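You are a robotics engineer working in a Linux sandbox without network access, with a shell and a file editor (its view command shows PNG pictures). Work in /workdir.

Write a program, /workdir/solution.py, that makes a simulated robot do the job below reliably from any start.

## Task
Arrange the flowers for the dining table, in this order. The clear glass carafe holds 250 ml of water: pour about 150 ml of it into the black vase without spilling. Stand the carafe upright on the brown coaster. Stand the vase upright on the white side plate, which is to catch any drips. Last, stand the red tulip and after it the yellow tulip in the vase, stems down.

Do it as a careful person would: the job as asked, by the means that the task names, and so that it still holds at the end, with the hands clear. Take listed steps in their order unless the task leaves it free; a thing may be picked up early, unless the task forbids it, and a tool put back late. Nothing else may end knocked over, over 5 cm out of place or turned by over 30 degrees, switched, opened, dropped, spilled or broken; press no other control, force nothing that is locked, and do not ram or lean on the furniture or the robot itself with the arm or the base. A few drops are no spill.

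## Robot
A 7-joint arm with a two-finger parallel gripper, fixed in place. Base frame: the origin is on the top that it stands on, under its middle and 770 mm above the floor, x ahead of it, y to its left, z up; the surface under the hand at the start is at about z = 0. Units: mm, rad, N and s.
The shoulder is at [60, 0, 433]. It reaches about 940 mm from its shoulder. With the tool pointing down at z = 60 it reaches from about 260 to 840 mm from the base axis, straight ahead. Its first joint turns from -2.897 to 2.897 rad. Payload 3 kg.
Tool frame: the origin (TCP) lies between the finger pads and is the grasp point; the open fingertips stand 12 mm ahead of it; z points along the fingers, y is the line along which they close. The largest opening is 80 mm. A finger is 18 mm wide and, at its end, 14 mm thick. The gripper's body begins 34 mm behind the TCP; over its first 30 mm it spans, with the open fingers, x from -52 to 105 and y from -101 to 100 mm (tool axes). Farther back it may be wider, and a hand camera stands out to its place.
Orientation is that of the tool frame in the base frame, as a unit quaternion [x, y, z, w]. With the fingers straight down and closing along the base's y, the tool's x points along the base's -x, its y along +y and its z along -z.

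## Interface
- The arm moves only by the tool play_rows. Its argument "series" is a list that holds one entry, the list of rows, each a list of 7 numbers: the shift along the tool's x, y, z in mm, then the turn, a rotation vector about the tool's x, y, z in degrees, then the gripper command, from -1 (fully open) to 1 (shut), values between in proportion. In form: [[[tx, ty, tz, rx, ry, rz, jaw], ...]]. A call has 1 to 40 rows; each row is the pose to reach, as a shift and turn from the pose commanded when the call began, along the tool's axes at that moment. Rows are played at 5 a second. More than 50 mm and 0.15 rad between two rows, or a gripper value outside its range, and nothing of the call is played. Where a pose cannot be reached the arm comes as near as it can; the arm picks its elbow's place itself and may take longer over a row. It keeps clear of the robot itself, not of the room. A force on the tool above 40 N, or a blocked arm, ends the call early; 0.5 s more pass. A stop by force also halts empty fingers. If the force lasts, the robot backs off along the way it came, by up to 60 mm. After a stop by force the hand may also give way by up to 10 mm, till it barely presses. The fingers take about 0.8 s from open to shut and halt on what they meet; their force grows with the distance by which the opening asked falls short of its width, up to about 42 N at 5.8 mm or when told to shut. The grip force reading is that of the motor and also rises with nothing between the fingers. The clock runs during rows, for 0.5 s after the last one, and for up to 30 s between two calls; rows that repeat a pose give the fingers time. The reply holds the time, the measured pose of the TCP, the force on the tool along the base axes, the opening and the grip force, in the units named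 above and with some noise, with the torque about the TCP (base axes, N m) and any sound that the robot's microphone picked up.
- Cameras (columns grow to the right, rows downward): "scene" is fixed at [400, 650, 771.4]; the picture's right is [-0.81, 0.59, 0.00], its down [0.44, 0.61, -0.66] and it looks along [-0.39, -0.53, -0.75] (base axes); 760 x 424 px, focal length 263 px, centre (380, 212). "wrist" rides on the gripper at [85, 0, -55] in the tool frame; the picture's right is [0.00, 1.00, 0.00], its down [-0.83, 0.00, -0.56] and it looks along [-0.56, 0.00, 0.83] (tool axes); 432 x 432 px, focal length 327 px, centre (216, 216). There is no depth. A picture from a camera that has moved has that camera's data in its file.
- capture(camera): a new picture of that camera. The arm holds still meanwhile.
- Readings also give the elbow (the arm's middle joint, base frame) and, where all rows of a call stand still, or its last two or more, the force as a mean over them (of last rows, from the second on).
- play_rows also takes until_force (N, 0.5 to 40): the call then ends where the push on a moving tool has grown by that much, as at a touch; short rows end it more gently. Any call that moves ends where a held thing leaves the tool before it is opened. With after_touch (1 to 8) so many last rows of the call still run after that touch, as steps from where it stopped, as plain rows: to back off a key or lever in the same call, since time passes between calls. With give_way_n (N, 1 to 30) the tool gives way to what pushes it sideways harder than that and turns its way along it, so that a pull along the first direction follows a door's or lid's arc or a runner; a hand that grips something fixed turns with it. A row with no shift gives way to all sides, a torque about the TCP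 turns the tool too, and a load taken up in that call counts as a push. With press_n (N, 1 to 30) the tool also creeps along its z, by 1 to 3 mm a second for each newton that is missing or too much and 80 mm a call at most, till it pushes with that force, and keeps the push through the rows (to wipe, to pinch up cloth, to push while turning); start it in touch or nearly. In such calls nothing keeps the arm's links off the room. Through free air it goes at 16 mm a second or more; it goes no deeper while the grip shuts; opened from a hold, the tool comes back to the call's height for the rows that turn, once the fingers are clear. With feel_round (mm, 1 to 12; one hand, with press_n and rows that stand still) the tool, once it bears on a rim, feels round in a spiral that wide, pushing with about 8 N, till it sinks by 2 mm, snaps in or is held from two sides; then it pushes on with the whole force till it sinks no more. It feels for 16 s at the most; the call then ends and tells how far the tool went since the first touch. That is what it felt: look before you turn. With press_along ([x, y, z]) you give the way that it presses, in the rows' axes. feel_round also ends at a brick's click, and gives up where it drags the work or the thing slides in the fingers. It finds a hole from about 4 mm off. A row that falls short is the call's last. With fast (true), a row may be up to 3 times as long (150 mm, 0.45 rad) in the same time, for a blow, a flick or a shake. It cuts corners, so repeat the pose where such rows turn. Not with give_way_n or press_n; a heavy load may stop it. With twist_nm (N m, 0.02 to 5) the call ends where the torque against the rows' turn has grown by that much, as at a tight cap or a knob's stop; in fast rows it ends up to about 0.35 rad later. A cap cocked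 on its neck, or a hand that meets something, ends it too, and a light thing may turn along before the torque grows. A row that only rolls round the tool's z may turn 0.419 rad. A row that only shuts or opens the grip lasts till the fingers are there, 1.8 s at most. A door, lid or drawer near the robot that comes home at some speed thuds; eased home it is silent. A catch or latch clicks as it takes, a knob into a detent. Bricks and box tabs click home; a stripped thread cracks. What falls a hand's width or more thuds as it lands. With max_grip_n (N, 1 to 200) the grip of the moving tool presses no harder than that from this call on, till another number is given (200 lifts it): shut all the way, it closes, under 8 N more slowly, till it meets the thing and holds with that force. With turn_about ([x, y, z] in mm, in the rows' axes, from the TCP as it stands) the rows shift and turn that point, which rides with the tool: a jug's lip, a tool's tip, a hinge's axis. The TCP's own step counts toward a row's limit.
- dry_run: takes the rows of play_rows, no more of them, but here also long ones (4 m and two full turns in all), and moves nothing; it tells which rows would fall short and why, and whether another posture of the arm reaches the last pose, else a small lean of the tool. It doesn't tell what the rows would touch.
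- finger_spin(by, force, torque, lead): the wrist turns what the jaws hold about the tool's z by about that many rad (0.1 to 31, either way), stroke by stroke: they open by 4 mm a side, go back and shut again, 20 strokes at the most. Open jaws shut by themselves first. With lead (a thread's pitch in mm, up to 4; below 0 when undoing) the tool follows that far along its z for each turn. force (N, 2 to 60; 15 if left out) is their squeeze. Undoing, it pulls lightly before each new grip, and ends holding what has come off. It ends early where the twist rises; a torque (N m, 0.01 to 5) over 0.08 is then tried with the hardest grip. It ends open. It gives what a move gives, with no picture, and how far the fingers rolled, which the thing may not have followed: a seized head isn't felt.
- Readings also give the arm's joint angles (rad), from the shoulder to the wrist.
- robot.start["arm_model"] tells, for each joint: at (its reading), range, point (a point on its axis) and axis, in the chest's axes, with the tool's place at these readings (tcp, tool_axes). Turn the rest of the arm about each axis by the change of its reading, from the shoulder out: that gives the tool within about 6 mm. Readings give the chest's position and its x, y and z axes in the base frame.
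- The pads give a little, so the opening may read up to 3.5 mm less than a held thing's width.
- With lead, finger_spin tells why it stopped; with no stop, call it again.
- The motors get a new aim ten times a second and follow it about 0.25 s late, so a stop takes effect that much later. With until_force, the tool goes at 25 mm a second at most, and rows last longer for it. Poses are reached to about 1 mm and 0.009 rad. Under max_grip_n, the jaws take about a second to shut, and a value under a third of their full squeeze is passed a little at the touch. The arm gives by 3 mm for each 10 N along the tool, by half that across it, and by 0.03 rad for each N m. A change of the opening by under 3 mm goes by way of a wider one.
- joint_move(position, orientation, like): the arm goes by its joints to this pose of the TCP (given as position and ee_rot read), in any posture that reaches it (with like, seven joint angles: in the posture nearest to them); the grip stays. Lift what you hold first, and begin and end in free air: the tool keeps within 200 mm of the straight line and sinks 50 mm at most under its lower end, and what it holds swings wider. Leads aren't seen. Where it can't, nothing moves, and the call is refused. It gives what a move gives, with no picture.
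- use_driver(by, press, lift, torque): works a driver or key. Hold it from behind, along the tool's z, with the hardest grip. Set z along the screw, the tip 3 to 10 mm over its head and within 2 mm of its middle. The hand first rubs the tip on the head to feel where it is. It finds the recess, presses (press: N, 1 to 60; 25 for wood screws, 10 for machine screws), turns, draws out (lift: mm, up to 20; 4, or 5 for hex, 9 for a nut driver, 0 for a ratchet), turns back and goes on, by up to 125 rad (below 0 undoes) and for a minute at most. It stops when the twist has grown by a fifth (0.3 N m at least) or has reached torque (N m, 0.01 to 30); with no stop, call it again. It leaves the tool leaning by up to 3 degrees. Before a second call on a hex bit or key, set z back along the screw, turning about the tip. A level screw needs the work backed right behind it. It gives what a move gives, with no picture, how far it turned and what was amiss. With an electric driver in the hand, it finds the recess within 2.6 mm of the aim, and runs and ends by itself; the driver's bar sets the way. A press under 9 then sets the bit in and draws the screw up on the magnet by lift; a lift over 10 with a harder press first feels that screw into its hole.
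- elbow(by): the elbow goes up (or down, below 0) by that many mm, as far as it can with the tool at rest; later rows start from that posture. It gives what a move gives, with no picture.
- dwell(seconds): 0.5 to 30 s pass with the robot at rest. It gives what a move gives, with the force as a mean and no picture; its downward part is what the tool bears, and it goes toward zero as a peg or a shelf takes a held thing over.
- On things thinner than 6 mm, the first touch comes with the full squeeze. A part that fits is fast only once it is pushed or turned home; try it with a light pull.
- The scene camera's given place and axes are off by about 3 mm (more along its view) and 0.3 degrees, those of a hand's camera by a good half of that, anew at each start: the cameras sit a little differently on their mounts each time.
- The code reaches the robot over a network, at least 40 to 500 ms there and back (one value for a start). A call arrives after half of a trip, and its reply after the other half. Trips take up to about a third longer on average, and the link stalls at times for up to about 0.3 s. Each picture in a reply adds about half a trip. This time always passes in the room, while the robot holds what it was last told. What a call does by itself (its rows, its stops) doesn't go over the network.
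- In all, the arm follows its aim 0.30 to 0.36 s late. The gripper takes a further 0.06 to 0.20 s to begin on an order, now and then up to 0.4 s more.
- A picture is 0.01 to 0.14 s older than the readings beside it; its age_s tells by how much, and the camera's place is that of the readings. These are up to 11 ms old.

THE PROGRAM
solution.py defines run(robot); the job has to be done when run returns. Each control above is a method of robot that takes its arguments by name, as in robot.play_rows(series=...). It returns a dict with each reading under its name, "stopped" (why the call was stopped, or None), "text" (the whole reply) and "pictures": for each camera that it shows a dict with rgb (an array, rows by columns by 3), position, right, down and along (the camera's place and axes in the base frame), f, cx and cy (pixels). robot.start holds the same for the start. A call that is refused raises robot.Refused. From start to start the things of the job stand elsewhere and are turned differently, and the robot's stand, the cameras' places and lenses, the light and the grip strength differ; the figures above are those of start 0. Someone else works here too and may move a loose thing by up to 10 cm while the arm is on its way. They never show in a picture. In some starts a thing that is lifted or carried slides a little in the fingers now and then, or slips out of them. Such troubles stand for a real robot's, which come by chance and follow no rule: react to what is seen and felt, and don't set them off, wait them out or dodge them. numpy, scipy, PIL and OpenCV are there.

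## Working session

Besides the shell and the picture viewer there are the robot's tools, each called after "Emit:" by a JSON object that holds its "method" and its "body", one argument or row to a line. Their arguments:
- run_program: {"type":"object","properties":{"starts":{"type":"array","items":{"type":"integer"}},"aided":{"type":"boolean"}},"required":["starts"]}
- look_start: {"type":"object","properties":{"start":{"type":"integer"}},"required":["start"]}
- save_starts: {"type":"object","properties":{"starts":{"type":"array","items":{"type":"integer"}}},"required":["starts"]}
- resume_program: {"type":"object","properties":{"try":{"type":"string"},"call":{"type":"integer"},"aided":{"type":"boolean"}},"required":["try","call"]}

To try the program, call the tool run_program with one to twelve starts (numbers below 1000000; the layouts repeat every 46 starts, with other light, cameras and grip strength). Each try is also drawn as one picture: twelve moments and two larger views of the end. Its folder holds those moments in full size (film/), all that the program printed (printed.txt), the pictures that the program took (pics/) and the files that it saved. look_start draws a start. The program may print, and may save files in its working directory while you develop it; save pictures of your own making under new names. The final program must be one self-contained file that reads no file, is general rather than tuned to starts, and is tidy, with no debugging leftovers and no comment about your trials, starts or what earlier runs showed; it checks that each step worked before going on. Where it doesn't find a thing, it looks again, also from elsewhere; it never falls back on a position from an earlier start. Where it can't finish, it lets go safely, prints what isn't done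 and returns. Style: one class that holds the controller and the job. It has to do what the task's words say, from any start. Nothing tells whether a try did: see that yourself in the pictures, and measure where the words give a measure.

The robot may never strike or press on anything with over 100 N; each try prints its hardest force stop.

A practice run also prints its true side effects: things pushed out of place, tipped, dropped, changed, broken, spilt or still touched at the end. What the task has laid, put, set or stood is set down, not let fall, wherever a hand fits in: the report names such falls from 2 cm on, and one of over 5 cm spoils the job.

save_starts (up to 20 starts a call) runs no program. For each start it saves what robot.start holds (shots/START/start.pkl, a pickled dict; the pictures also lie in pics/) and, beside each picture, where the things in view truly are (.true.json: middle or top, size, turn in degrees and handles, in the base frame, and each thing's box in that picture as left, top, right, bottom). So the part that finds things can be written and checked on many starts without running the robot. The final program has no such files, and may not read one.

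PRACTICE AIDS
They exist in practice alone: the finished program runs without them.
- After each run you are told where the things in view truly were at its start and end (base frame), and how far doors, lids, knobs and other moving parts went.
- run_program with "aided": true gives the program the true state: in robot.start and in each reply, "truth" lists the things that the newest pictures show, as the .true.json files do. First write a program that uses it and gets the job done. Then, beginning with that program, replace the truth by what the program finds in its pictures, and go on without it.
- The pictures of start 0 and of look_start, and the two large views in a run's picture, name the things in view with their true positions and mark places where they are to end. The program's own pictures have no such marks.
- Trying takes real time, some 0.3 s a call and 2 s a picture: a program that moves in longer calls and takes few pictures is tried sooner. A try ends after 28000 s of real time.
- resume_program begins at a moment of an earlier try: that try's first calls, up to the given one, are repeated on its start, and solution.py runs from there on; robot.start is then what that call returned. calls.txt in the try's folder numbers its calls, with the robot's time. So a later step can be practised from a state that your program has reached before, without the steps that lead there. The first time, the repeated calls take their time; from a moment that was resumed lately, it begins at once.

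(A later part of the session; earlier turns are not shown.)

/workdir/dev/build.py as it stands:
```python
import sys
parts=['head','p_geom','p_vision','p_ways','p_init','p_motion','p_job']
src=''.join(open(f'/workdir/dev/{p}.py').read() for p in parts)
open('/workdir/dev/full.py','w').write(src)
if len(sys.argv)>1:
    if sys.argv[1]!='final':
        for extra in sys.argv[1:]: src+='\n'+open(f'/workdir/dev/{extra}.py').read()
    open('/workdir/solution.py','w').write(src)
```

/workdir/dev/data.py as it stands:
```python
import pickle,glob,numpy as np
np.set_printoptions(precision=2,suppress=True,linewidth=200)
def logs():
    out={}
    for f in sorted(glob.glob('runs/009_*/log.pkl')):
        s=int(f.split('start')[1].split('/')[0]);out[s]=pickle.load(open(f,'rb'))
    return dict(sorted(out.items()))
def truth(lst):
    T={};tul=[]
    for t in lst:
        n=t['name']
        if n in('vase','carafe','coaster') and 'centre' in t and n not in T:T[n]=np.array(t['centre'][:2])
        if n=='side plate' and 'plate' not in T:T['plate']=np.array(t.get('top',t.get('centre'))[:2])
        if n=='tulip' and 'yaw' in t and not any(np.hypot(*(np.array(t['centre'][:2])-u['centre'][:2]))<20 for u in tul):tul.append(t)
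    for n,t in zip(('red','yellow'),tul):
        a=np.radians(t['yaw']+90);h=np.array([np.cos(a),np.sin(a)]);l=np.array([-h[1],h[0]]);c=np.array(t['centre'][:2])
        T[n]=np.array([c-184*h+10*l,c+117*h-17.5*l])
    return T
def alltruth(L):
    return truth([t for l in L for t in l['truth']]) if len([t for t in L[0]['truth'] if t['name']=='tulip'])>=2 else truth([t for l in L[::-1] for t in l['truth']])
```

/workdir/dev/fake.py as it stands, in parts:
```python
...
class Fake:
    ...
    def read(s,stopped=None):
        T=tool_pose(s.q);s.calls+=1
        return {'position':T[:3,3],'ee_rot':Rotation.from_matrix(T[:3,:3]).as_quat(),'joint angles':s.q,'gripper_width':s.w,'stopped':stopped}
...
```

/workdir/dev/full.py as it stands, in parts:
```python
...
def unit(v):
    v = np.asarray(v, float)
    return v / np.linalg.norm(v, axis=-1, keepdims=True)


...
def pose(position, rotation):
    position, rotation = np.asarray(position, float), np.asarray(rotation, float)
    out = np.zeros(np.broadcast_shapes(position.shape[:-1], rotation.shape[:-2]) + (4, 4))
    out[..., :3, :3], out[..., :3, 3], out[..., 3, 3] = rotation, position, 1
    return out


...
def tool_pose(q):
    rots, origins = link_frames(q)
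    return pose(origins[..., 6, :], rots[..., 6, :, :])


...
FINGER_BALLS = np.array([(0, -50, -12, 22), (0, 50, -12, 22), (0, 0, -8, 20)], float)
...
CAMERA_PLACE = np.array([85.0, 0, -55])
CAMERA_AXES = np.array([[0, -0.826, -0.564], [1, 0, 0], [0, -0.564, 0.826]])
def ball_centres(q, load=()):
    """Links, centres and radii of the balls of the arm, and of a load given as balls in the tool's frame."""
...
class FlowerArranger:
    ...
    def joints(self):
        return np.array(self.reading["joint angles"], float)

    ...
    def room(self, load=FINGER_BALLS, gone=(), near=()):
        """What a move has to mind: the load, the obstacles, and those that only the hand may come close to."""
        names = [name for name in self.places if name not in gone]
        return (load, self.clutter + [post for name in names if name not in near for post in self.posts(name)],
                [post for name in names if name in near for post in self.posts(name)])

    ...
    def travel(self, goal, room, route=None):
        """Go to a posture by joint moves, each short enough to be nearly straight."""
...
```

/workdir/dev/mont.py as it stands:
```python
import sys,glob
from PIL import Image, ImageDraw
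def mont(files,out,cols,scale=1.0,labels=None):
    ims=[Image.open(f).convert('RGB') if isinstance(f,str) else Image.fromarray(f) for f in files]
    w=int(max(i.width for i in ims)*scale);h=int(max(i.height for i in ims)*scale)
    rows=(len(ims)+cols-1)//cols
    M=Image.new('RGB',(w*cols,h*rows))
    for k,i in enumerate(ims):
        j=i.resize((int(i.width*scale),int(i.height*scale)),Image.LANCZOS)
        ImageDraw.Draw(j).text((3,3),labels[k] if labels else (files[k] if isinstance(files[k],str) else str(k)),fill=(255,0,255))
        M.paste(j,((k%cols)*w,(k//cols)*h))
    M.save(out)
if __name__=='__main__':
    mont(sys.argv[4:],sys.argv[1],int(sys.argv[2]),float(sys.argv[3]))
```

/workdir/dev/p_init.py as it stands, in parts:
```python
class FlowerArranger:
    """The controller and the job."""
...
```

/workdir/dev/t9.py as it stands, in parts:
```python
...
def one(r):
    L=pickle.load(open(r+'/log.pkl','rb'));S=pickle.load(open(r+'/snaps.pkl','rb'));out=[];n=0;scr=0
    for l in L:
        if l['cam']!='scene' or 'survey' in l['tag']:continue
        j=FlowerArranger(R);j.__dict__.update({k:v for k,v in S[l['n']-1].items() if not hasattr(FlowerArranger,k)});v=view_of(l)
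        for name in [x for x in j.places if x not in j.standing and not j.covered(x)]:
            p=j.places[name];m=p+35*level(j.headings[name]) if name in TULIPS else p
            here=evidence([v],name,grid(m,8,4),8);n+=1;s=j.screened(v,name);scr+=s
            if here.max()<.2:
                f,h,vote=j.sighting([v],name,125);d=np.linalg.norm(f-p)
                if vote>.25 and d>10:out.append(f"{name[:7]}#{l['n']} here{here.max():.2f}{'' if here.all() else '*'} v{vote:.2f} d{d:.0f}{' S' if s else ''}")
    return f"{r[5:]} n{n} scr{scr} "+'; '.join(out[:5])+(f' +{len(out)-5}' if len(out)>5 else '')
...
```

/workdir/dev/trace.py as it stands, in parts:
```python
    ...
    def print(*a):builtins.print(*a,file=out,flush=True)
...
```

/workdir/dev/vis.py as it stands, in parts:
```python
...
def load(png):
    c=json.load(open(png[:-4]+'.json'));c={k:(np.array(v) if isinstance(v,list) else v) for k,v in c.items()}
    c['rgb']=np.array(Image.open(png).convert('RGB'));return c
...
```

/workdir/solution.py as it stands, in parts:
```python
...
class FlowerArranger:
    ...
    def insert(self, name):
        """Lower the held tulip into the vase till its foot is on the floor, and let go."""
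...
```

```bash
cd /workdir; python3 - <<'EOF'
s=open('dev/t9.py').read()
s=s.replace("    L=pickle.load(open(r+'/log.pkl','rb'));S=pickle.load(open(r+'/snaps.pkl','rb'));out=[];n=0;scr=0","    try:L=pickle.load(open(r+'/log.pkl','rb'));S=pickle.load(open(r+'/snaps.pkl','rb'));out=[];n=0;scr=0\n    except Exception:return r+' unreadable'")
open('dev/t9.py','w').write(s)
EOF
timeout 560 python3 dev/t9.py 2>&1 | tail -40
```

```text
014_start11 n68 scr1 
014_start14 n61 scr0 
023_start15 n84 scr1 
014_start5 n61 scr0 
014_start6 n61 scr7 
014_start9 n61 scr0 carafe#152 here0.14 v0.59 d17
runs/020_start12 unreadable
023_start13 n147 scr28 
016_start16 n68 scr0 
016_start17 n61 scr2 
016_start18 n68 scr0 
016_start19 n61 scr14 carafe#22 here0.00* v0.36 d24
016_start20 n61 scr0 carafe#22 here0.00* v0.36 d11; vase#146 here0.00* v0.51 d17
016_start21 n61 scr0 coaster#75 here0.00* v0.85 d13
023_start22 n61 scr0 
017_start23 n68 scr0 
023_start24 n70 scr1 coaster#76 here0.00* v0.70 d16
runs/020_start25 unreadable
runs/020_start26 unreadable
runs/020_start27 unreadable
runs/020_start28 unreadable
runs/020_start29 unreadable
023_start33 n68 scr1 
022_start34 n126 scr0 carafe#25 here-0.11 v0.60 d83; coaster#88 here-0.12 v0.90 d76; vase#127 here-0.12 v0.70 d83; plate#155 here0.00* v0.60 d11; plate#159 here-0.01 v0.75 d45 +2
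022_start35 n122 scr13 carafe#23 here0.00* v0.36 d86; coaster#73 here-0.09 v0.92 d45 S; vase#101 here-0.10 v0.48 d77; plate#151 here0.00* v0.65 d55; red tul#219 here-0.12 v0.75 d97
023_start31 n70 scr1 coaster#23 here0.00* v0.93 d13
```

```bash
cd /workdir; timeout 300 python3 dev/fake.py 1 7 && python3 dev/build.py final; cp solution.py dev/final_b.py; awk 'length>120' solution.py | wc -l
```

```text
 1   19s sim 319s calls 96 pics 31 [chain 0.61] [chain 0.87] | all done
 7   24s sim 340s calls 108 pics 36 [chain 0.55] [chain 0.88] | all done
0
```

Emit:
{"method": "run_program", "body": {
  "starts": [41,42,43,44,45,83]
}}

```text
start 41: the program ran to its end; ended at 585 s after 264 calls; force stops 0; side effects: none; picture: runs/028_start41/film.png
truly, at the start (base frame, mm): carafe middle [549.0, 544.0, 125.0], turned 4.0 degrees; vase middle [415.0, -84.0, 100.0], turned 59.0 degrees; coaster middle [261.0, 349.0, 3.0], turned 139.0 degrees; side plate top [295.0, 100.0, 6.0], turned 145.0 degrees; tulip middle [736.0, 156.0, 8.0], turned -45.0 degrees; tulip middle [814.0, 78.0, 9.0], turned -45.0 degrees
truly, at the end (base frame, mm): carafe middle [261.0, 349.0, 131.0], turned 58.0 degrees; vase middle [291.0, 100.0, 106.0], turned 98.0 degrees; coaster middle [261.0, 349.0, 3.0], turned 139.0 degrees; side plate top [295.0, 100.0, 6.0], turned 145.0 degrees; tulip middle [283.0, 78.0, 183.0], turned -85.0 degrees; tulip middle [265.0, 93.0, 187.0], turned -139.0 degrees
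poured 148 ml
trying to stand the vase on the plate: the vase slid or touched something on its way
all done

start 42: the program ran to its end; ended at 574 s after 222 calls; force stops 0; side effects: none; picture: runs/028_start42/film.png
truly, at the start (base frame, mm): carafe middle [723.0, 71.0, 125.0], turned 80.0 degrees; vase middle [320.0, 110.0, 100.0], turned -22.0 degrees; coaster middle [590.0, 380.0, 3.0], turned -175.0 degrees; side plate top [82.0, 365.0, 6.0], turned 171.0 degrees; tulip middle [298.0, -170.0, 8.0], turned -135.0 degrees; tulip middle [219.0, -249.0, 9.0], turned -135.0 degrees
truly, at the end (base frame, mm): carafe middle [591.0, 379.0, 131.0], turned 108.0 degrees; vase middle [81.0, 363.0, 106.0], turned 36.0 degrees; coaster middle [591.0, 379.0, 3.0], turned -174.0 degrees; tulip middle [59.0, 360.0, 183.0], turned -130.0 degrees; tulip middle [70.0, 341.0, 187.0], turned -60.0 degrees
poured 158 ml
all done

start 43: the program ran to its end; ended at 541 s after 209 calls; force stops 0; side effects: none; picture: runs/028_start43/film.png
truly, at the start (base frame, mm): carafe middle [486.0, 414.0, 125.0], turned 110.0 degrees; vase middle [593.0, 107.0, 100.0], turned -104.0 degrees; coaster middle [272.0, 278.0, 3.0], turned -140.0 degrees; side plate top [253.0, -206.0, 6.0], turned -126.0 degrees; tulip middle [736.0, 15.0, 8.0], turned -45.0 degrees; tulip middle [814.0, -63.0, 9.0], turned -45.0 degrees
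truly, at the end (base frame, mm): carafe middle [269.0, 273.0, 131.0], turned 54.0 degrees; vase middle [243.0, -220.0, 106.0], turned -105.0 degrees; coaster middle [272.0, 278.0, 3.0], turned -140.0 degrees; side plate top [253.0, -206.0, 6.0], turned -126.0 degrees; tulip middle [264.0, -231.0, 183.0], turned -4.0 degrees; vase top [243.0, -220.0, 14.0], turned -105.0 degrees; tulip middle [245.0, -244.0, 184.0], turned -49.0 degrees
poured 146 ml
all done

start 44: the program ran to its end; ended at 459 s after 200 calls; force stops 0; side effects: none; picture: runs/028_start44/film.png
truly, at the start (base frame, mm): carafe middle [299.0, 80.0, 125.0], turned 33.0 degrees; vase middle [501.0, -95.0, 100.0], turned 69.0 degrees; coaster middle [131.0, -302.0, 3.0], turned 74.0 degrees; side plate top [658.0, -384.0, 6.0], turned 21.0 degrees; tulip middle [480.0, 170.0, 8.0], turned 45.0 degrees; tulip middle [558.0, 248.0, 9.0], turned 45.0 degrees
truly, at the end (base frame, mm): carafe middle [137.0, -301.0, 131.0], turned -97.0 degrees; vase middle [658.0, -380.0, 106.0], turned 30.0 degrees; coaster middle [130.0, -302.0, 3.0], turned 74.0 degrees; side plate top [658.0, -384.0, 6.0], turned 21.0 degrees; tulip middle [679.0, -385.0, 183.0], turned 41.0 degrees; vase top [658.0, -380.0, 14.0], turned 30.0 degrees; tulip middle [662.0, -351.0, 194.0], turned 21.0 degrees
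poured 152 ml
all done

start 45: the program ran to its end; ended at 559 s after 252 calls; force stops 0; side effects: none; picture: runs/028_start45/film.png
truly, at the start (base frame, mm): carafe middle [591.0, 440.0, 125.0], turned 21.0 degrees; vase middle [429.0, -87.0, 100.0], turned -74.0 degrees; coaster middle [138.0, 401.0, 3.0], turned 0.0 degrees; side plate top [327.0, 172.0, 6.0], turned -103.0 degrees; tulip middle [736.0, 156.0, 8.0], turned -45.0 degrees; tulip middle [814.0, 78.0, 9.0], turned -45.0 degrees
truly, at the end (base frame, mm): carafe middle [140.0, 401.0, 131.0], turned 94.0 degrees; vase middle [324.0, 172.0, 106.0], turned -58.0 degrees; coaster middle [137.0, 402.0, 3.0], turned 0.0 degrees; side plate top [327.0, 172.0, 6.0], turned -103.0 degrees; tulip middle [332.0, 150.0, 182.0], turned -38.0 degrees; vase top [324.0, 172.0, 14.0], turned -58.0 degrees; tulip middle [317.0, 150.0, 187.0], turned -119.0 degrees
trying to pour 150 ml of water into the vase: the carafe has slid down in the fingers
poured 142 ml
all done

start 83: the program ran to its end; ended at 468 s after 192 calls; force stops 0; side effects: none; picture: runs/028_start83/film.png
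truly, at the start (base frame, mm): carafe middle [275.0, 328.0, 125.0], turned -168.0 degrees; vase middle [374.0, 150.0, 100.0], turned 76.0 degrees; coaster middle [589.0, -35.0, 3.0], turned -75.0 degrees; side plate top [716.0, 296.0, 6.0], turned 114.0 degrees; tulip middle [219.0, 460.0, 8.0], turned 90.0 degrees; tulip middle [219.0, 571.0, 9.0], turned 90.0 degrees
truly, at the end (base frame, mm): carafe middle [589.0, -38.0, 131.0], turned 109.0 degrees; vase middle [718.0, 292.0, 106.0], turned 110.0 degrees; coaster middle [589.0, -34.0, 3.0], turned -75.0 degrees; side plate top [716.0, 296.0, 6.0], turned 114.0 degrees; tulip middle [726.0, 315.0, 182.0], turned 95.0 degrees; vase top [718.0, 292.0, 14.0], turned 110.0 degrees; tulip middle [709.0, 315.0, 185.0], turned 156.0 degrees
poured 152 ml
all done
```

```bash
cd /workdir; python3 - <<'EOF'
from PIL import Image,ImageDraw
import glob
R=['027_start36','027_start38','027_start39','027_start40','028_start41','028_start42','028_start43','028_start44','028_start45','028_start83']
W=Image.new('RGB',(1560,5*300))
for i,r in enumerate(R):
    im=Image.open(f'runs/{r}/film.png').convert('RGB');a=im.crop((0,620,640,980)).resize((480,270));b=im.crop((760,600,1160,1000)).resize((300,300))
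    x,y=(i%2)*780,(i//2)*300;W.paste(a,(x,y+20));W.paste(b,(x+480,y));ImageDraw.Draw(W).text((x+4,y+4),r,fill='white')
W.save('dev/m.png')
EOF
```

```text
(no output)
```

View /workdir/dev/m.png

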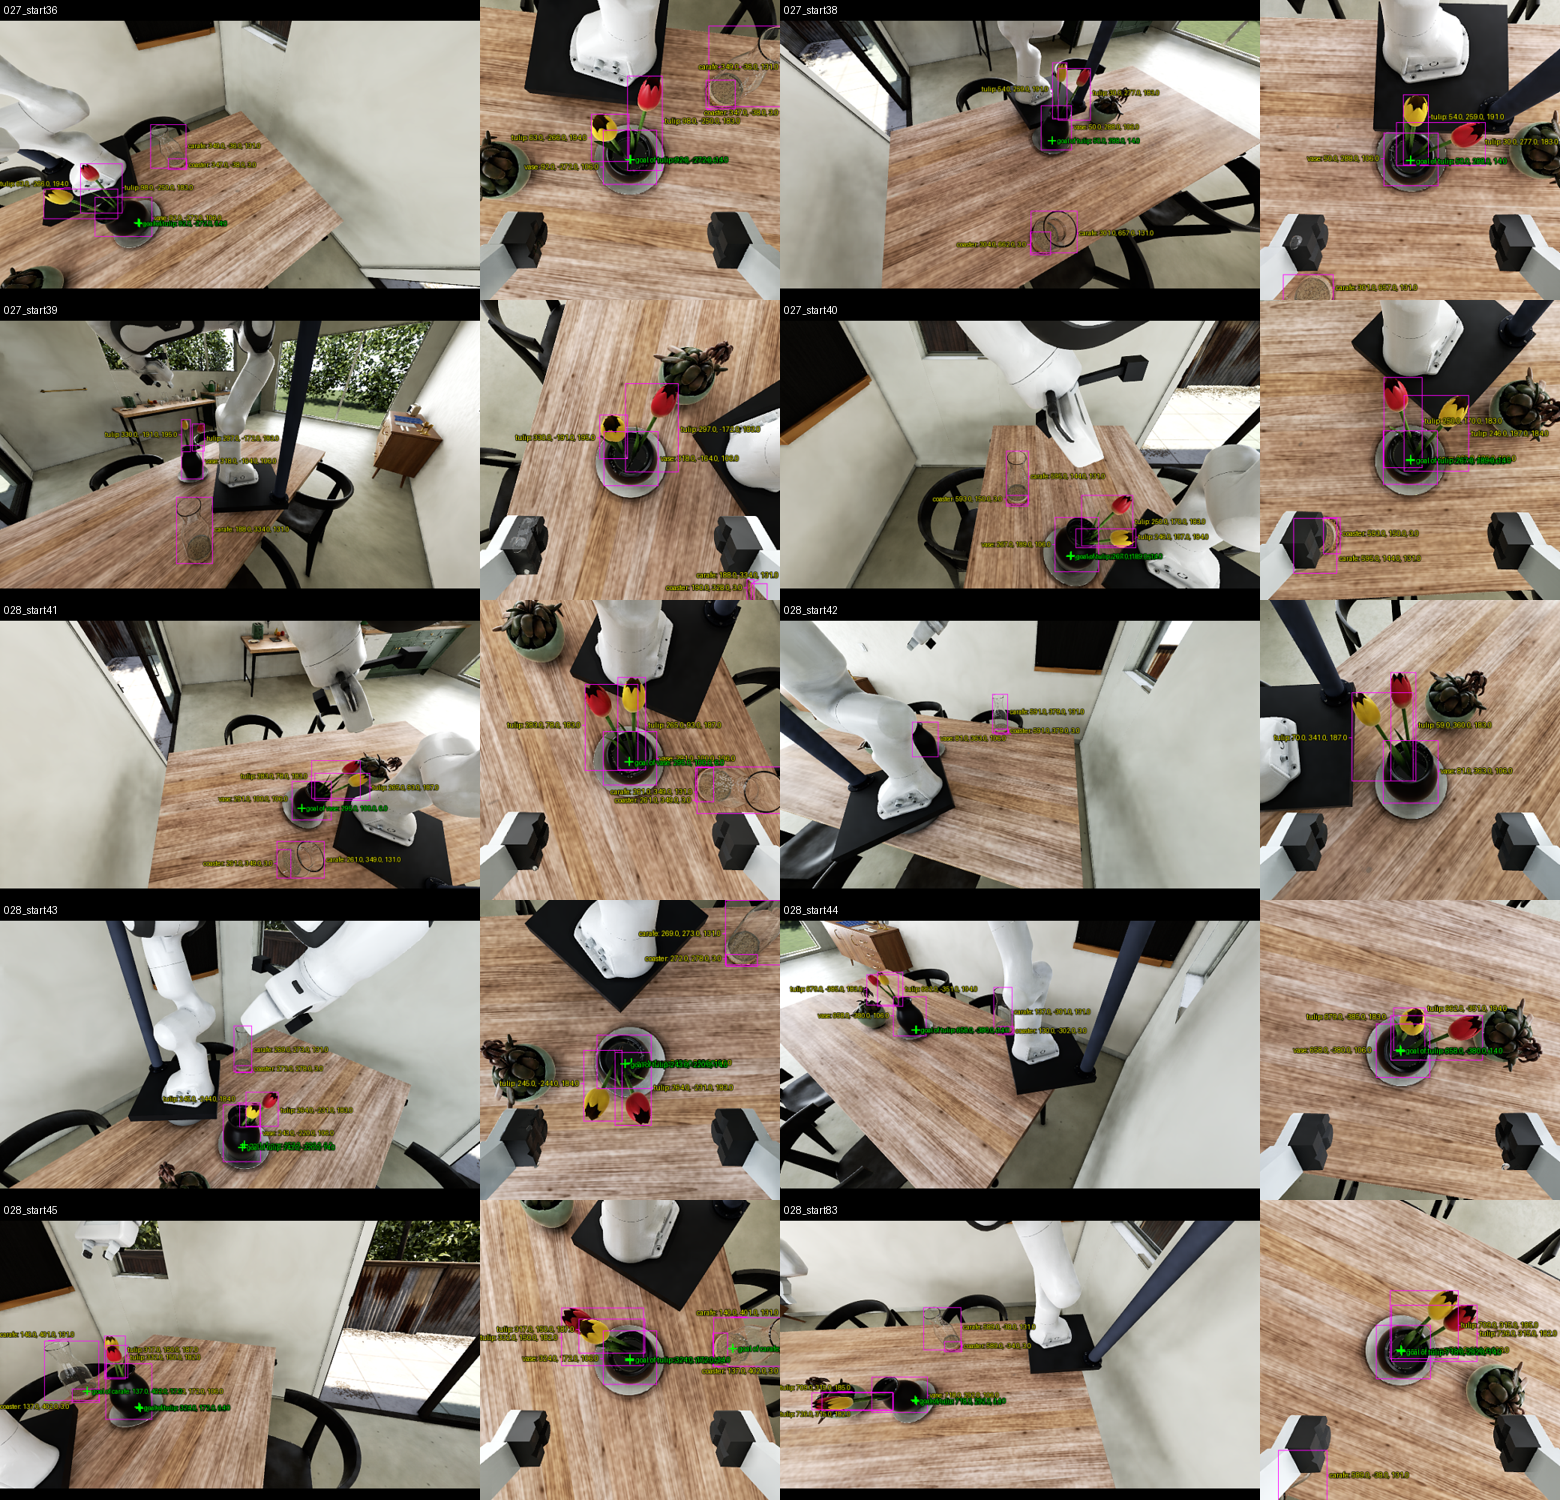

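Emit:
{"method": "run_program", "body": {
  "starts": [152,238,334,427,509,602,697,814]
}}

```text
start 152: the program ran to its end; ended at 576 s after 217 calls; force stops 0; side effects: none; picture: runs/029_start152/film.png
truly, at the start (base frame, mm): carafe middle [400.0, 502.0, 125.0], turned -161.0 degrees; vase middle [392.0, 226.0, 100.0], turned 171.0 degrees; coaster middle [82.0, 235.0, 3.0], turned 82.0 degrees; side plate top [230.0, -138.0, 6.0], turned -9.0 degrees; tulip middle [665.0, 156.0, 8.0], turned -45.0 degrees; tulip middle [743.0, 78.0, 9.0], turned -45.0 degrees
truly, at the end (base frame, mm): carafe middle [83.0, 262.0, 131.0], turned -62.0 degrees; vase middle [233.0, -136.0, 106.0], turned 130.0 degrees; coaster middle [82.0, 235.0, 3.0], turned 82.0 degrees; tulip middle [212.0, -139.0, 184.0], turned -101.0 degrees; tulip middle [218.0, -153.0, 186.0], turned -60.0 degrees
poured 151 ml
all done

start 238: the program ran to its end; ended at 581 s after 216 calls; force stops 0; side effects: none; picture: runs/029_start238/film.png
truly, at the start (base frame, mm): carafe middle [640.0, 454.0, 125.0], turned 114.0 degrees; vase middle [468.0, 290.0, 100.0], turned 102.0 degrees; coaster middle [295.0, 413.0, 3.0], turned 111.0 degrees; tulip middle [531.0, 90.0, 8.0], turned -90.0 degrees; tulip middle [531.0, -21.0, 9.0], turned -90.0 degrees
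truly, at the end (base frame, mm): carafe middle [292.0, 409.0, 131.0], turned 124.0 degrees; vase middle [51.0, 305.0, 106.0], turned 138.0 degrees; coaster middle [296.0, 415.0, 3.0], turned 111.0 degrees; tulip middle [29.0, 300.0, 183.0], turned -127.0 degrees; tulip middle [41.0, 283.0, 187.0], turned -49.0 degrees
poured 144 ml
all done

start 334: the program ran to its end; ended at 448 s after 216 calls; force stops 0; side effects: none; picture: runs/029_start334/film.png
truly, at the start (base frame, mm): carafe middle [648.0, 101.0, 125.0], turned 160.0 degrees; vase middle [348.0, 255.0, 100.0], turned -110.0 degrees; coaster middle [493.0, 509.0, 3.0], turned 49.0 degrees; tulip middle [298.0, -170.0, 8.0], turned -135.0 degrees; tulip middle [219.0, -248.0, 9.0], turned -135.0 degrees
truly, at the end (base frame, mm): carafe middle [491.0, 509.0, 131.0], turned -167.0 degrees; vase middle [56.0, 303.0, 106.0], turned -107.0 degrees; coaster middle [493.0, 508.0, 3.0], turned 49.0 degrees; tulip middle [36.0, 293.0, 182.0], turned -120.0 degrees; tulip middle [61.0, 276.0, 191.0], turned -126.0 degrees
poured 142 ml
all done

start 427: the program ran to its end; ended at 454 s after 214 calls; force stops 0; side effects: none; picture: runs/029_start427/film.png
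truly, at the start (base frame, mm): carafe middle [634.0, -128.0, 125.0], turned 67.0 degrees; vase middle [494.0, -61.0, 100.0], turned -44.0 degrees; coaster middle [510.0, 334.0, 3.0], turned -52.0 degrees; side plate top [255.0, 249.0, 6.0], turned 80.0 degrees; tulip middle [439.0, -312.0, 8.0], turned -135.0 degrees; vase top [494.0, -61.0, 8.0], turned -44.0 degrees; tulip middle [361.0, -390.0, 9.0], turned -135.0 degrees
truly, at the end (base frame, mm): carafe middle [509.0, 333.0, 131.0], turned 112.0 degrees; vase middle [252.0, 247.0, 106.0], turned 94.0 degrees; coaster middle [511.0, 333.0, 3.0], turned -52.0 degrees; side plate top [254.0, 249.0, 6.0], turned 80.0 degrees; tulip middle [227.0, 246.0, 184.0], turned -146.0 degrees; vase top [252.0, 247.0, 14.0], turned 94.0 degrees; tulip middle [244.0, 262.0, 195.0], turned 98.0 degrees
poured 155 ml
all done

start 509: the program ran to its end; ended at 421 s after 199 calls; force stops 0; side effects: none; picture: runs/029_start509/film.png
truly, at the start (base frame, mm): carafe middle [353.0, 144.0, 125.0], turned 78.0 degrees; vase middle [223.0, 355.0, 100.0], turned 11.0 degrees; coaster middle [547.0, 12.0, 3.0], turned -27.0 degrees; side plate top [481.0, 437.0, 6.0], turned -178.0 degrees; tulip middle [169.0, 510.0, 8.0], turned 90.0 degrees; vase top [223.0, 355.0, 8.0], turned 11.0 degrees; tulip middle [169.0, 621.0, 9.0], turned 90.0 degrees
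truly, at the end (base frame, mm): carafe middle [543.0, 9.0, 131.0], turned 12.0 degrees; vase middle [482.0, 435.0, 106.0], turned -9.0 degrees; coaster middle [549.0, 13.0, 3.0], turned -27.0 degrees; side plate top [481.0, 437.0, 6.0], turned -178.0 degrees; tulip middle [465.0, 453.0, 182.0], turned 156.0 degrees; vase top [482.0, 435.0, 14.0], turned -9.0 degrees; tulip middle [486.0, 462.0, 186.0], turned 106.0 degrees
poured 146 ml
all done

start 602: the program ran to its end; ended at 569 s after 260 calls; force stops 1, the hardest at 40 N; side effects: none; picture: runs/029_start602/film.png
truly, at the start (base frame, mm): carafe middle [530.0, 532.0, 125.0], turned -27.0 degrees; vase middle [520.0, -107.0, 100.0], turned -127.0 degrees; coaster middle [295.0, 302.0, 3.0], turned 153.0 degrees; side plate top [293.0, 18.0, 6.0], turned -139.0 degrees; tulip middle [807.0, 86.0, 8.0], turned -45.0 degrees; vase top [520.0, -107.0, 8.0], turned -127.0 degrees; tulip middle [885.0, 8.0, 9.0], turned -45.0 degrees
truly, at the end (base frame, mm): carafe middle [296.0, 304.0, 131.0], turned 11.0 degrees; vase middle [292.0, 18.0, 106.0], turned -115.0 degrees; coaster middle [295.0, 302.0, 3.0], turned 153.0 degrees; side plate top [294.0, 18.0, 6.0], turned -139.0 degrees; tulip middle [277.0, 1.0, 183.0], turned -90.0 degrees; vase top [292.0, 18.0, 14.0], turned -115.0 degrees; tulip middle [304.0, -10.0, 194.0], turned -149.0 degrees
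poured 147 ml
trying to stand the red tulip in the vase: the red tulip slipped out of the fingers
trying to stand the red tulip in the vase: a joint move was cut short: the force on the tool passed its limit at 40 N (the readings are from after the stop); the commanded pose is now the measured one
all done

start 697: the program ran to its end; ended at 630 s after 266 calls; force stops 0; side effects: none; picture: runs/029_start697/film.png
truly, at the start (base frame, mm): carafe middle [631.0, 254.0, 125.0], turned -114.0 degrees; vase middle [495.0, 163.0, 100.0], turned 28.0 degrees; coaster middle [132.0, 302.0, 3.0], turned 58.0 degrees; side plate top [311.0, -140.0, 6.0], turned 59.0 degrees; tulip middle [736.0, 85.0, 8.0], turned -45.0 degrees; tulip middle [814.0, 7.0, 9.0], turned -45.0 degrees
truly, at the end (base frame, mm): carafe middle [131.0, 303.0, 131.0], turned -146.0 degrees; vase middle [309.0, -140.0, 106.0], turned -3.0 degrees; coaster middle [132.0, 301.0, 3.0], turned 58.0 degrees; tulip middle [289.0, -154.0, 182.0], turned -120.0 degrees; tulip middle [305.0, -163.0, 185.0], turned -34.0 degrees
poured 158 ml
trying to stand the vase on the plate: the vase slid or touched something on its way
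all done

start 814: the program ran to its end; ended at 472 s after 211 calls; force stops 0; side effects: none; picture: runs/029_start814/film.png
truly, at the start (base frame, mm): carafe middle [612.0, 96.0, 125.0], turned -29.0 degrees; vase middle [391.0, 33.0, 100.0], turned -26.0 degrees; coaster middle [402.0, 383.0, 3.0], turned 98.0 degrees; side plate top [49.0, 382.0, 6.0], turned -48.0 degrees; tulip middle [298.0, -170.0, 8.0], turned -135.0 degrees; tulip middle [219.0, -248.0, 9.0], turned -135.0 degrees
truly, at the end (base frame, mm): carafe middle [403.0, 380.0, 131.0], turned 1.0 degrees; vase middle [49.0, 381.0, 106.0], turned 6.0 degrees; coaster middle [402.0, 383.0, 3.0], turned 98.0 degrees; tulip middle [32.0, 363.0, 182.0], turned -111.0 degrees; tulip middle [24.0, 381.0, 184.0], turned -150.0 degrees
poured 157 ml
all done
```

```bash
cd /workdir; cmp solution.py dev/final_b.py && echo same; awk 'NR>=140' runs/029_start602/calls.txt | awk '{printf "%s:%s:%s ", $1,$2,substr($4,1,4)}'; echo; ls runs/029_start602/pics | grep png | tr '\n' ' '; ls runs/029_start602/film
```

```text
same
140:327.3:capt 141:327.6:capt 142:330.1:join 143:333.4:join 144:333.6:capt 145:339.4:join 146:342.5:join 147:343.9:play 148:344.1:capt 149:344.4:capt 150:347.1:play 151:348.5:play 152:351.7:play 153:353.6:play 154:355.4:play 155:355.5:capt 156:358.9:play 157:360.7:play 158:363.6:play 159:365.8:join 160:367.8:join 161:368.0:capt 162:368.2:capt 163:370.1:join 164:370.3:capt 165:372.7:join 166:372.9:capt 167:374.9:join 168:376.8:join 169:377.0:capt 170:377.3:capt 171:379.5:join 172:379.7:capt 173:381.9:join 174:382.1:capt 175:384.3:join 176:384.5:capt 177:386.7:join 178:386.9:capt 179:387.1:capt 180:389.3:join 181:392.2:join 182:393.9:join 183:395.4:join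 184:395.6:capt 185:402.0:join 186:404.5:join 187:407.0:join 188:409.6:join 189:411.0:play 190:411.1:capt 191:411.4:capt 192:414.2:play 193:417.4:play 194:419.2:play 195:421.0:play 196:426.3:play 197:431.7:play 198:434.7:play 199:436.1:play 200:436.3:capt 201:442.3:play 202:448.1:play 203:449.1:play 204:451.6:play 205:453.0:play 206:454.6:play 207:456.6:play 208:460.1:play 209:462.0:join 210:462.3:capt 211:462.6:capt 212:465.3:join 213:467.6:join 214:470.0:join 215:470.2:capt 216:475.1:join 217:477.5:join 218:479.1:play 219:479.2:capt 220:479.6:capt 221:482.3:play 222:485.5:play 223:487.3:play 224:489.1:play 225:489.3:capt 226:493.5:play 227:493.6:capt 228:495.8:play 229:497.4:play 230:499.0:play 231:500.9:play 232:503.7:play 233:505.4:join 234:507.1:join 235:507.2:capt 236:514.6:join 237:517.0:join 238:518.5:play 239:518.7:capt 240:519.0:capt 241:521.8:play 242:523.2:play 243:526.4:play 244:528.0:play 245:529.8:play 246:535.4:play 247:540.2:play 248:543.3:play 249:543.5:capt 250:549.2:play 251:554.9:play 252:555.9:play 253:557.5:play 254:559.3:play 255:560.9:play 256:563.0:play 257:566.2:play 258:568.4:join 259:568.6:capt 260:568.9:capt 
000_scene.png 000_wrist.png 003_wrist.png 004_scene.png 006_wrist.png 008_wrist.png 011_wrist.png 013_wrist.png 014_scene.png 017_wrist.png 020_wrist.png 024_wrist.png 028_scene.png 029_wrist.png 031_wrist.png 043_scene.png 046_scene.png 058_scene.png 089_scene.png 091_scene.png 112_wrist.png 113_wrist.png 117_wrist.png 119_wrist.png 123_scene.png 124_wrist.png 143_scene.png 145_scene.png 164_wrist.png 165_wrist.png 168_wrist.png 173_scene.png 174_wrist.png 180_scene.png 186_wrist.png 187_scene.png 189_wrist.png 191_wrist.png 194_wrist.png 195_scene.png 197_wrist.png 199_wrist.png 201_wrist.png 203_wrist.png 204_scene.png 209_wrist.png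 216_scene.png 217_wrist.png 227_scene.png 238_wrist.png 239_scene.png 243_wrist.png 247_scene.png 248_wrist.png 253_scene.png 255_scene.png 263_wrist.png 267_scene.png 268_wrist.png 277_scene.png 287_wrist.png 288_scene.png 00_0s.png
01_39s.png
02_60s.png
03_105s.png
04_158s.png
05_232s.png
06_278s.png
07_356s.png
08_435s.png
09_489s.png
10_519s.png
11_569s.png
```

View /workdir/runs/029_start602/film.png

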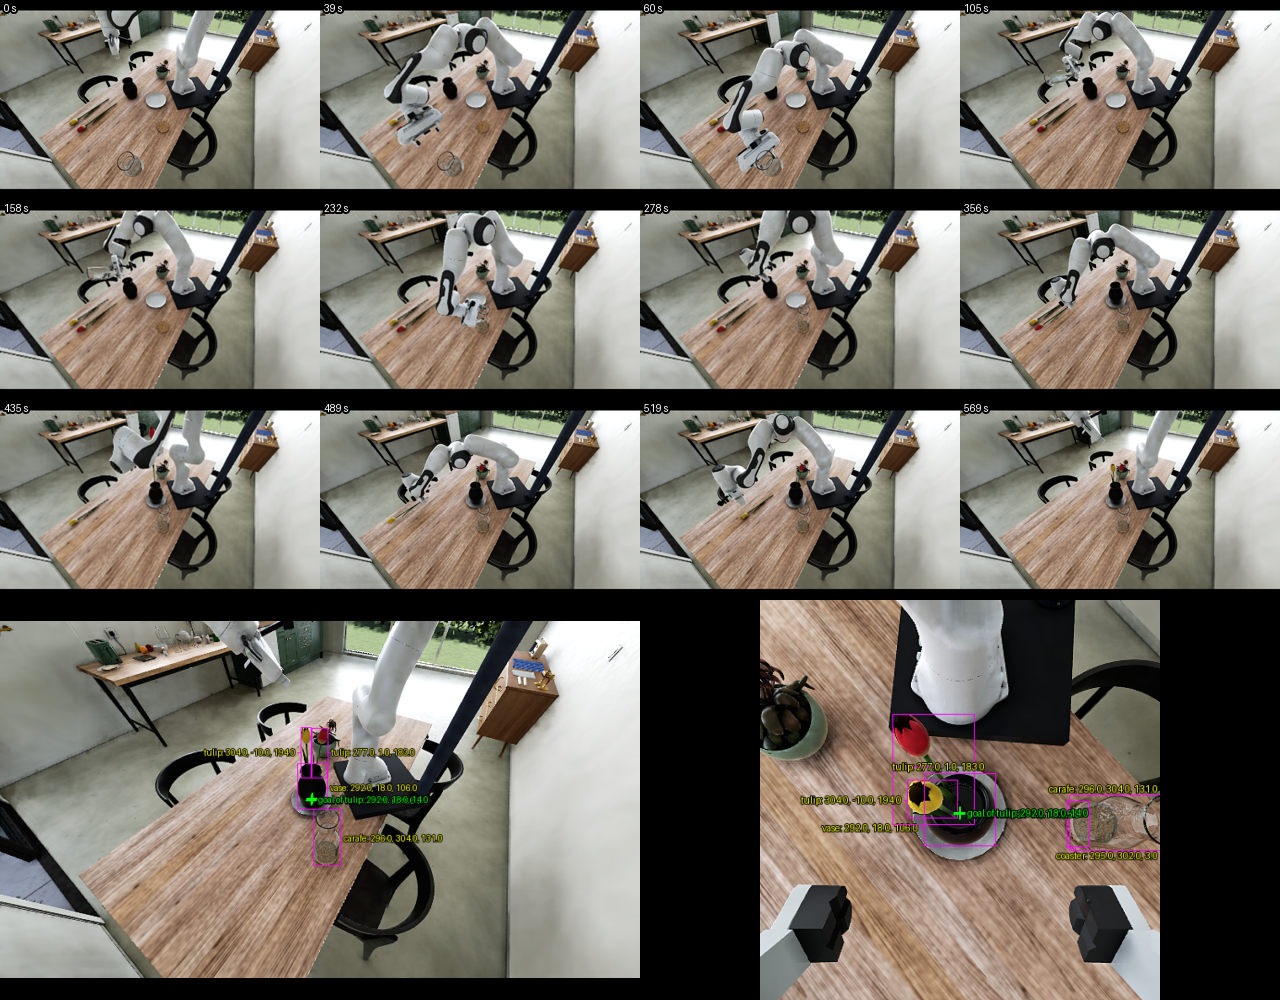

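```bash
cd /workdir; cat > dev/up.py <<'EOF'
def run(robot):
    import pickle
    j=FlowerArranger(robot);out=[]
    for a in ((1.1,0,-1.1) if j.joints[0]>0 else (-1.1,0,1.1)):
        for q6,q7 in ((1.7,0),(0.9,0),(1.7,-3.1)):
            j.travel(np.array([a,-0.3,0,2.6,2.6,q6,q7]),j.room())
            out.append(robot.capture(camera='wrist')['pictures']['wrist']);print(np.round(out[-1]['position']),np.round(out[-1]['along'],2))
    pickle.dump(out,open('up.pkl','wb'))
EOF
python3 dev/build.py up
```

```text
(no output)
```

Emit:
{"method": "run_program", "body": {
  "starts": [602],
  "aided": true
}}

```text
start 602: the program ran to its end; ended at 52 s after 30 calls; force stops 0; side effects: none; picture: runs/030_start602/film.png
truly, at the start (base frame, mm): carafe middle [530.0, 532.0, 125.0], turned -27.0 degrees; vase middle [520.0, -107.0, 100.0], turned -127.0 degrees; coaster middle [295.0, 302.0, 3.0], turned 153.0 degrees; side plate top [293.0, 18.0, 6.0], turned -139.0 degrees; tulip middle [807.0, 86.0, 8.0], turned -45.0 degrees; vase top [520.0, -107.0, 8.0], turned -127.0 degrees; tulip middle [885.0, 8.0, 9.0], turned -45.0 degrees
truly, at the end (base frame, mm): carafe middle [530.0, 532.0, 125.0], turned -27.0 degrees; vase middle [520.0, -107.0, 100.0], turned -127.0 degrees; coaster middle [295.0, 302.0, 3.0], turned 153.0 degrees; side plate top [293.0, 18.0, 6.0], turned -139.0 degrees; tulip middle [807.0, 86.0, 8.0], turned -45.0 degrees; tulip middle [885.0, 8.0, 9.0], turned -45.0 degrees
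[ 311. -322.  672.] [ 0.79 -0.55  0.27]
[ 325. -388.  575.] [ 0.54 -0.72 -0.44]
[ 386. -437.  572.] [0.3  0.22 0.93]
[462.  78. 672.] [0.84 0.46 0.27]
[526.  60. 575.] [ 0.88  0.15 -0.45]
[598.  92. 573.] [-0.06  0.37  0.93]
[173. 393. 672.] [-0.03  0.96  0.27]
[218. 442. 575.] [ 0.26  0.86 -0.45]
[222. 521. 572.] [-0.35  0.12  0.93]
```

```bash
cd /workdir; cp dev/final_b.py solution.py; r=$(ls -d runs/*_start602 | tail -1); echo $r; python3 - <<EOF
import sys,pickle;sys.path.insert(0,'dev')
from mont import mont
P=pickle.load(open('$r/up.pkl','rb'));mont([p['rgb'] for p in P],'dev/m.png',3,0.9,[str(i) for i in range(len(P))])
EOF
```

```text
runs/030_start602
```

View /workdir/dev/m.png

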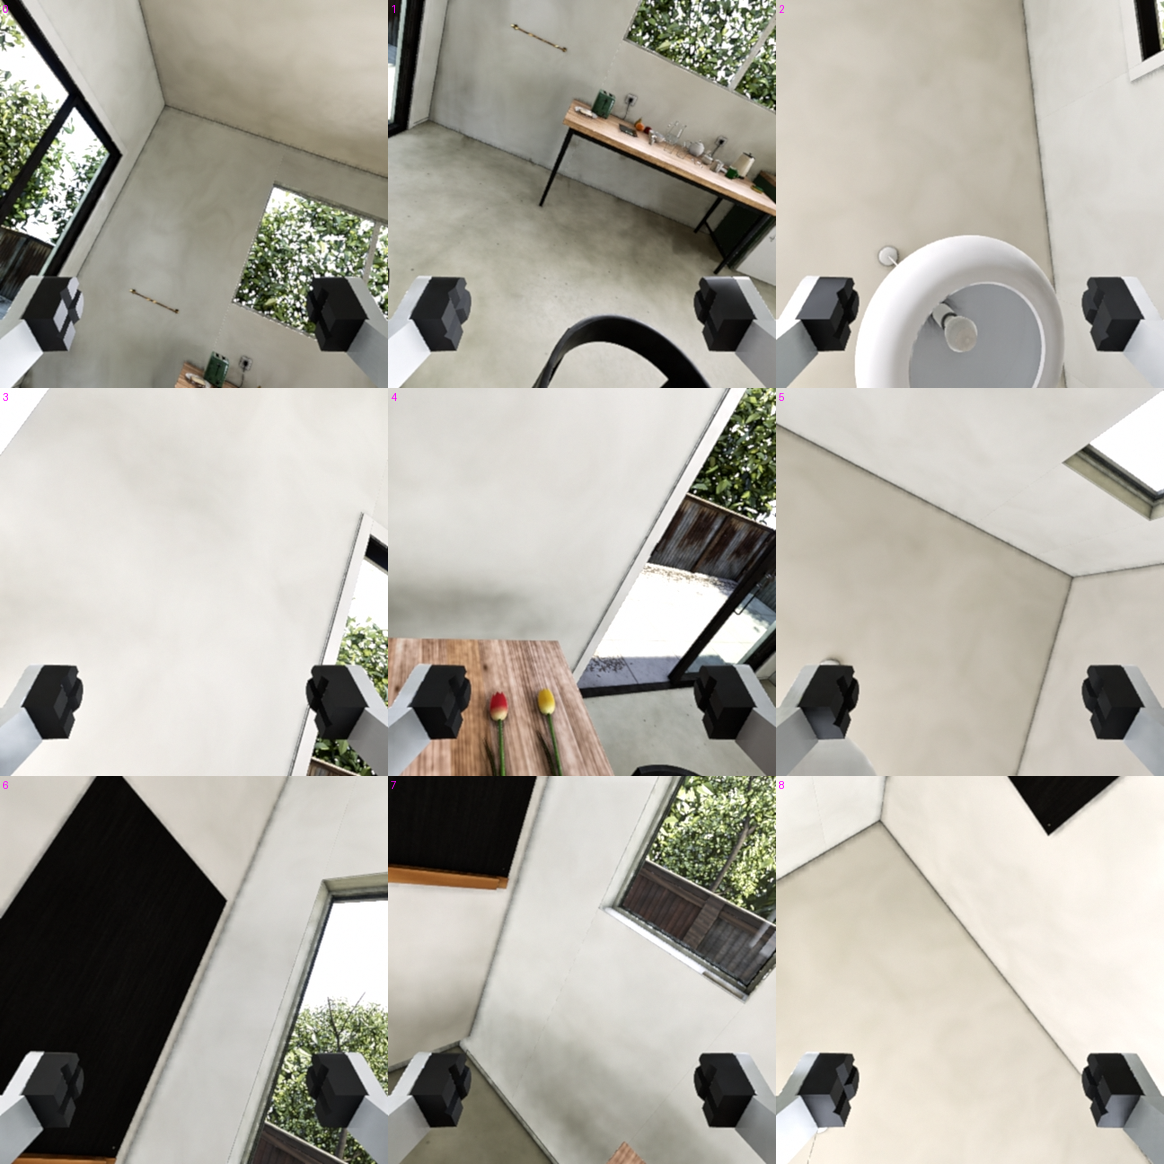

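```bash
cd /workdir; cat > dev/t10.py <<'EOF'
import sys,pickle,numpy as np,cv2;sys.path.insert(0,'dev')
from scipy.optimize import least_squares
from full import *
np.set_printoptions(precision=0,suppress=True,linewidth=200)
P=pickle.load(open('runs/030_start602/up.pkl','rb'))
def ray(k,x,y):
    p=P[k];u,v=(x-388*(k%3))/.9,(y-388*(k//3))/.9
    return np.array(p['position']),unit(np.array(p['along'])+np.array(p['right'])*(u-p['cx'])/p['f']+np.array(p['down'])*(v-p['cy'])/p['f'])
R=[ray(2,888,256),ray(5,830,666),ray(8,828,1130)]
A=sum(np.eye(3)-np.outer(d,d) for o,d in R);b=sum((np.eye(3)-np.outer(d,d))@o for o,d in R);rose=np.linalg.solve(A,b);print('rose',rose)
def fit(pts):
    def res(x):return [np.linalg.norm((o+d*(x[0]-o[2])/d[2]-rose)[:2])-x[1] for o,d in (ray(2,*p) for p in pts)]
    r=least_squares(res,[1100,100]);return r.x,r.fun
print('opening',fit([(908,365),(925,312),(980,283),(1025,298),(1047,345),(1040,380)]))
print('outer',fit([(855,360),(875,290),(920,248),(970,236),(1020,250),(1055,300),(1063,345)]))
o,d=ray(2,961,335);t=((rose-o)[:2]@d[:2])/(d[:2]@d[:2]);print('bulb',o+t*d)
for a in range(3):
    q=np.array([0,-.15+.2*a,0,1.45-.15*a,0,2.22,0]);l,c,r=ball_centres(q[None],FINGER_BALLS);print('survey',a,(c[0,:,2]+r).max())
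EOF
python3 dev/t10.py; python3 - <<'EOF'
import sys,pickle,glob,numpy as np;sys.path.insert(0,'/workdir/dev')
from full import *
for r in sorted(glob.glob('/workdir/runs/02[36]*/log.pkl')):
    L=pickle.load(open(r,'rb'));q=np.array([l['q'] for l in L if 'survey' not in l['tag']]);l,c,rr=ball_centres(q,FINGER_BALLS);print(r[14:26],np.sort((c[...,2]+rr).max(1))[-3:].round())
tops=[]
for s in glob.glob('/workdir/shots/*/start.pkl'):
    q=np.array(pickle.load(open(s,'rb'))['joint angles'])[None];l,c,rr=ball_centres(q,FINGER_BALLS);tops.append((c[0,:,2]+rr).max())
print('start',np.sort(tops).round()[[0,len(tops)//2,-3,-2,-1]])
EOF
```

```text
rose [ 335. -169. 2406.]
opening (array([991., 115.]), array([-8.,  3.,  2.,  3.,  4., -4.]))
outer (array([1035.,  183.]), array([-11.,   1.,   4.,   3.,   3.,  -2.,   1.]))
bulb [ 343. -168. 1093.]
survey 0 993.9934070456212
survey 1 963.0775456844057
survey 2 919.3324842198061
023_start13/ [873. 874. 874.]
023_start15/ [881. 881. 881.]
023_start22/ [869. 869. 869.]
023_start24/ [858. 861. 861.]
023_start31/ [859. 859. 859.]
023_start33/ [864. 864. 864.]
026_start13/ [873. 873. 874.]
start [806. 847. 869. 870. 872.]
```

```bash
cd /workdir; python3 - <<'EOF'
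import sys,numpy as np;sys.path.insert(0,'dev')
from full import *
def info(q):
    q=np.array(q,float);l,c,r=ball_centres(q[None],FINGER_BALLS);C=tool_pose(q)@pose(CAMERA_PLACE,CAMERA_AXES)
    e=C[:3,3];hit=lambda v:(lambda d:(e-d*e[2]/d[2])[0]-60)(C[:3,:3]@[0,v/327,1])
    print(np.round(q[[1,3,5,6]],2),'top %.0f cam r%.0f z%.0f'%((c[0,:,2]+r).max(),e[0]-60,e[2]),'rows top/mid/finger/bottom r %.0f %.0f %.0f %.0f'%(hit(-216),hit(0),hit(80),hit(216)),'halfwidth %.0f'%(216/327*e[2]/-C[2,2]),'low %.0f'%(c[0,l>=5,2]-r[l>=5]).min())
for a in range(3):info([0,-.15+.2*a,0,1.45-.15*a,0,2.22,0])
print()
for q2,q4,q6 in ((-.15,1.62,2.05),(-.15,1.67,2.0),(-.15,1.67,1.97),(-.25,1.77,1.97),(-.3,1.82,1.95),(-.05,1.55,2.0),(.05,1.45,2.05),(.25,1.2,2.15),(.3,1.15,2.2)):info([0,q2,0,q4,0,q6,0])
print()
for q2,q4,q6 in ((-.6,2.05,.87),(-.7,2.15,.87),(-.5,1.95,.87),(-.8,2.2,.92)):info([0,q2,0,q4,0,q6,-3.14])
EOF
```

```text
[-0.15  1.45  2.22  0.  ] top 994 cam r329 z798 rows top/mid/finger/bottom r 26 508 725 1158 halfwidth 540 low 703
[0.05 1.3  2.22 0.  ] top 963 cam r394 z770 rows top/mid/finger/bottom r 57 527 729 1118 halfwidth 516 low 672
[0.25 1.15 2.22 0.  ] top 919 cam r455 z729 rows top/mid/finger/bottom r 91 544 730 1075 halfwidth 485 low 628

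[-0.15  1.62  2.05  0.  ] top 933 cam r355 z736 rows top/mid/finger/bottom r 75 520 720 1119 halfwidth 498 low 641
[-0.15  1.67  2.    0.  ] top 914 cam r360 z717 rows top/mid/finger/bottom r 88 521 716 1105 halfwidth 486 low 622
[-0.15  1.67  1.97  0.  ] top 914 cam r365 z716 rows top/mid/finger/bottom r 117 548 747 1154 halfwidth 488 low 623
[-0.25  1.77  1.97  0.  ] top 915 cam r332 z718 rows top/mid/finger/bottom r 84 516 715 1124 halfwidth 489 low 624
[-0.3   1.82  1.95  0.  ] top 916 cam r319 z716 rows top/mid/finger/bottom r 87 517 720 1141 halfwidth 491 low 624
[-0.05  1.55  2.    0.  ] top 916 cam r393 z719 rows top/mid/finger/bottom r 137 570 768 1171 halfwidth 489 low 625
[0.05 1.45 2.05 0.  ] top 908 cam r418 z713 rows top/mid/finger/bottom r 122 555 745 1116 halfwidth 480 low 616
[0.25 1.2  2.15 0.  ] top 901 cam r465 z709 rows top/mid/finger/bottom r 128 565 749 1093 halfwidth 473 low 610
[0.3  1.15 2.2  0.  ] top 893 cam r472 z704 rows top/mid/finger/bottom r 94 536 714 1035 halfwidth 467 low 602

[-0.6   2.05  0.87 -3.14] top 1007 cam r490 z892 rows top/mid/finger/bottom r 1420 692 474 153 halfwidth 604 low 777
[-0.7   2.15  0.87 -3.14] top 994 cam r460 z879 rows top/mid/finger/bottom r 1377 659 445 128 halfwidth 595 low 765
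[-0.5   1.95  0.87 -3.14] top 1016 cam r521 z901 rows top/mid/finger/bottom r 1461 725 506 181 halfwidth 610 low 787
[-0.8   2.2   0.92 -3.14] top 997 cam r424 z882 rows top/mid/finger/bottom r 1344 624 409 91 halfwidth 597 low 768
```

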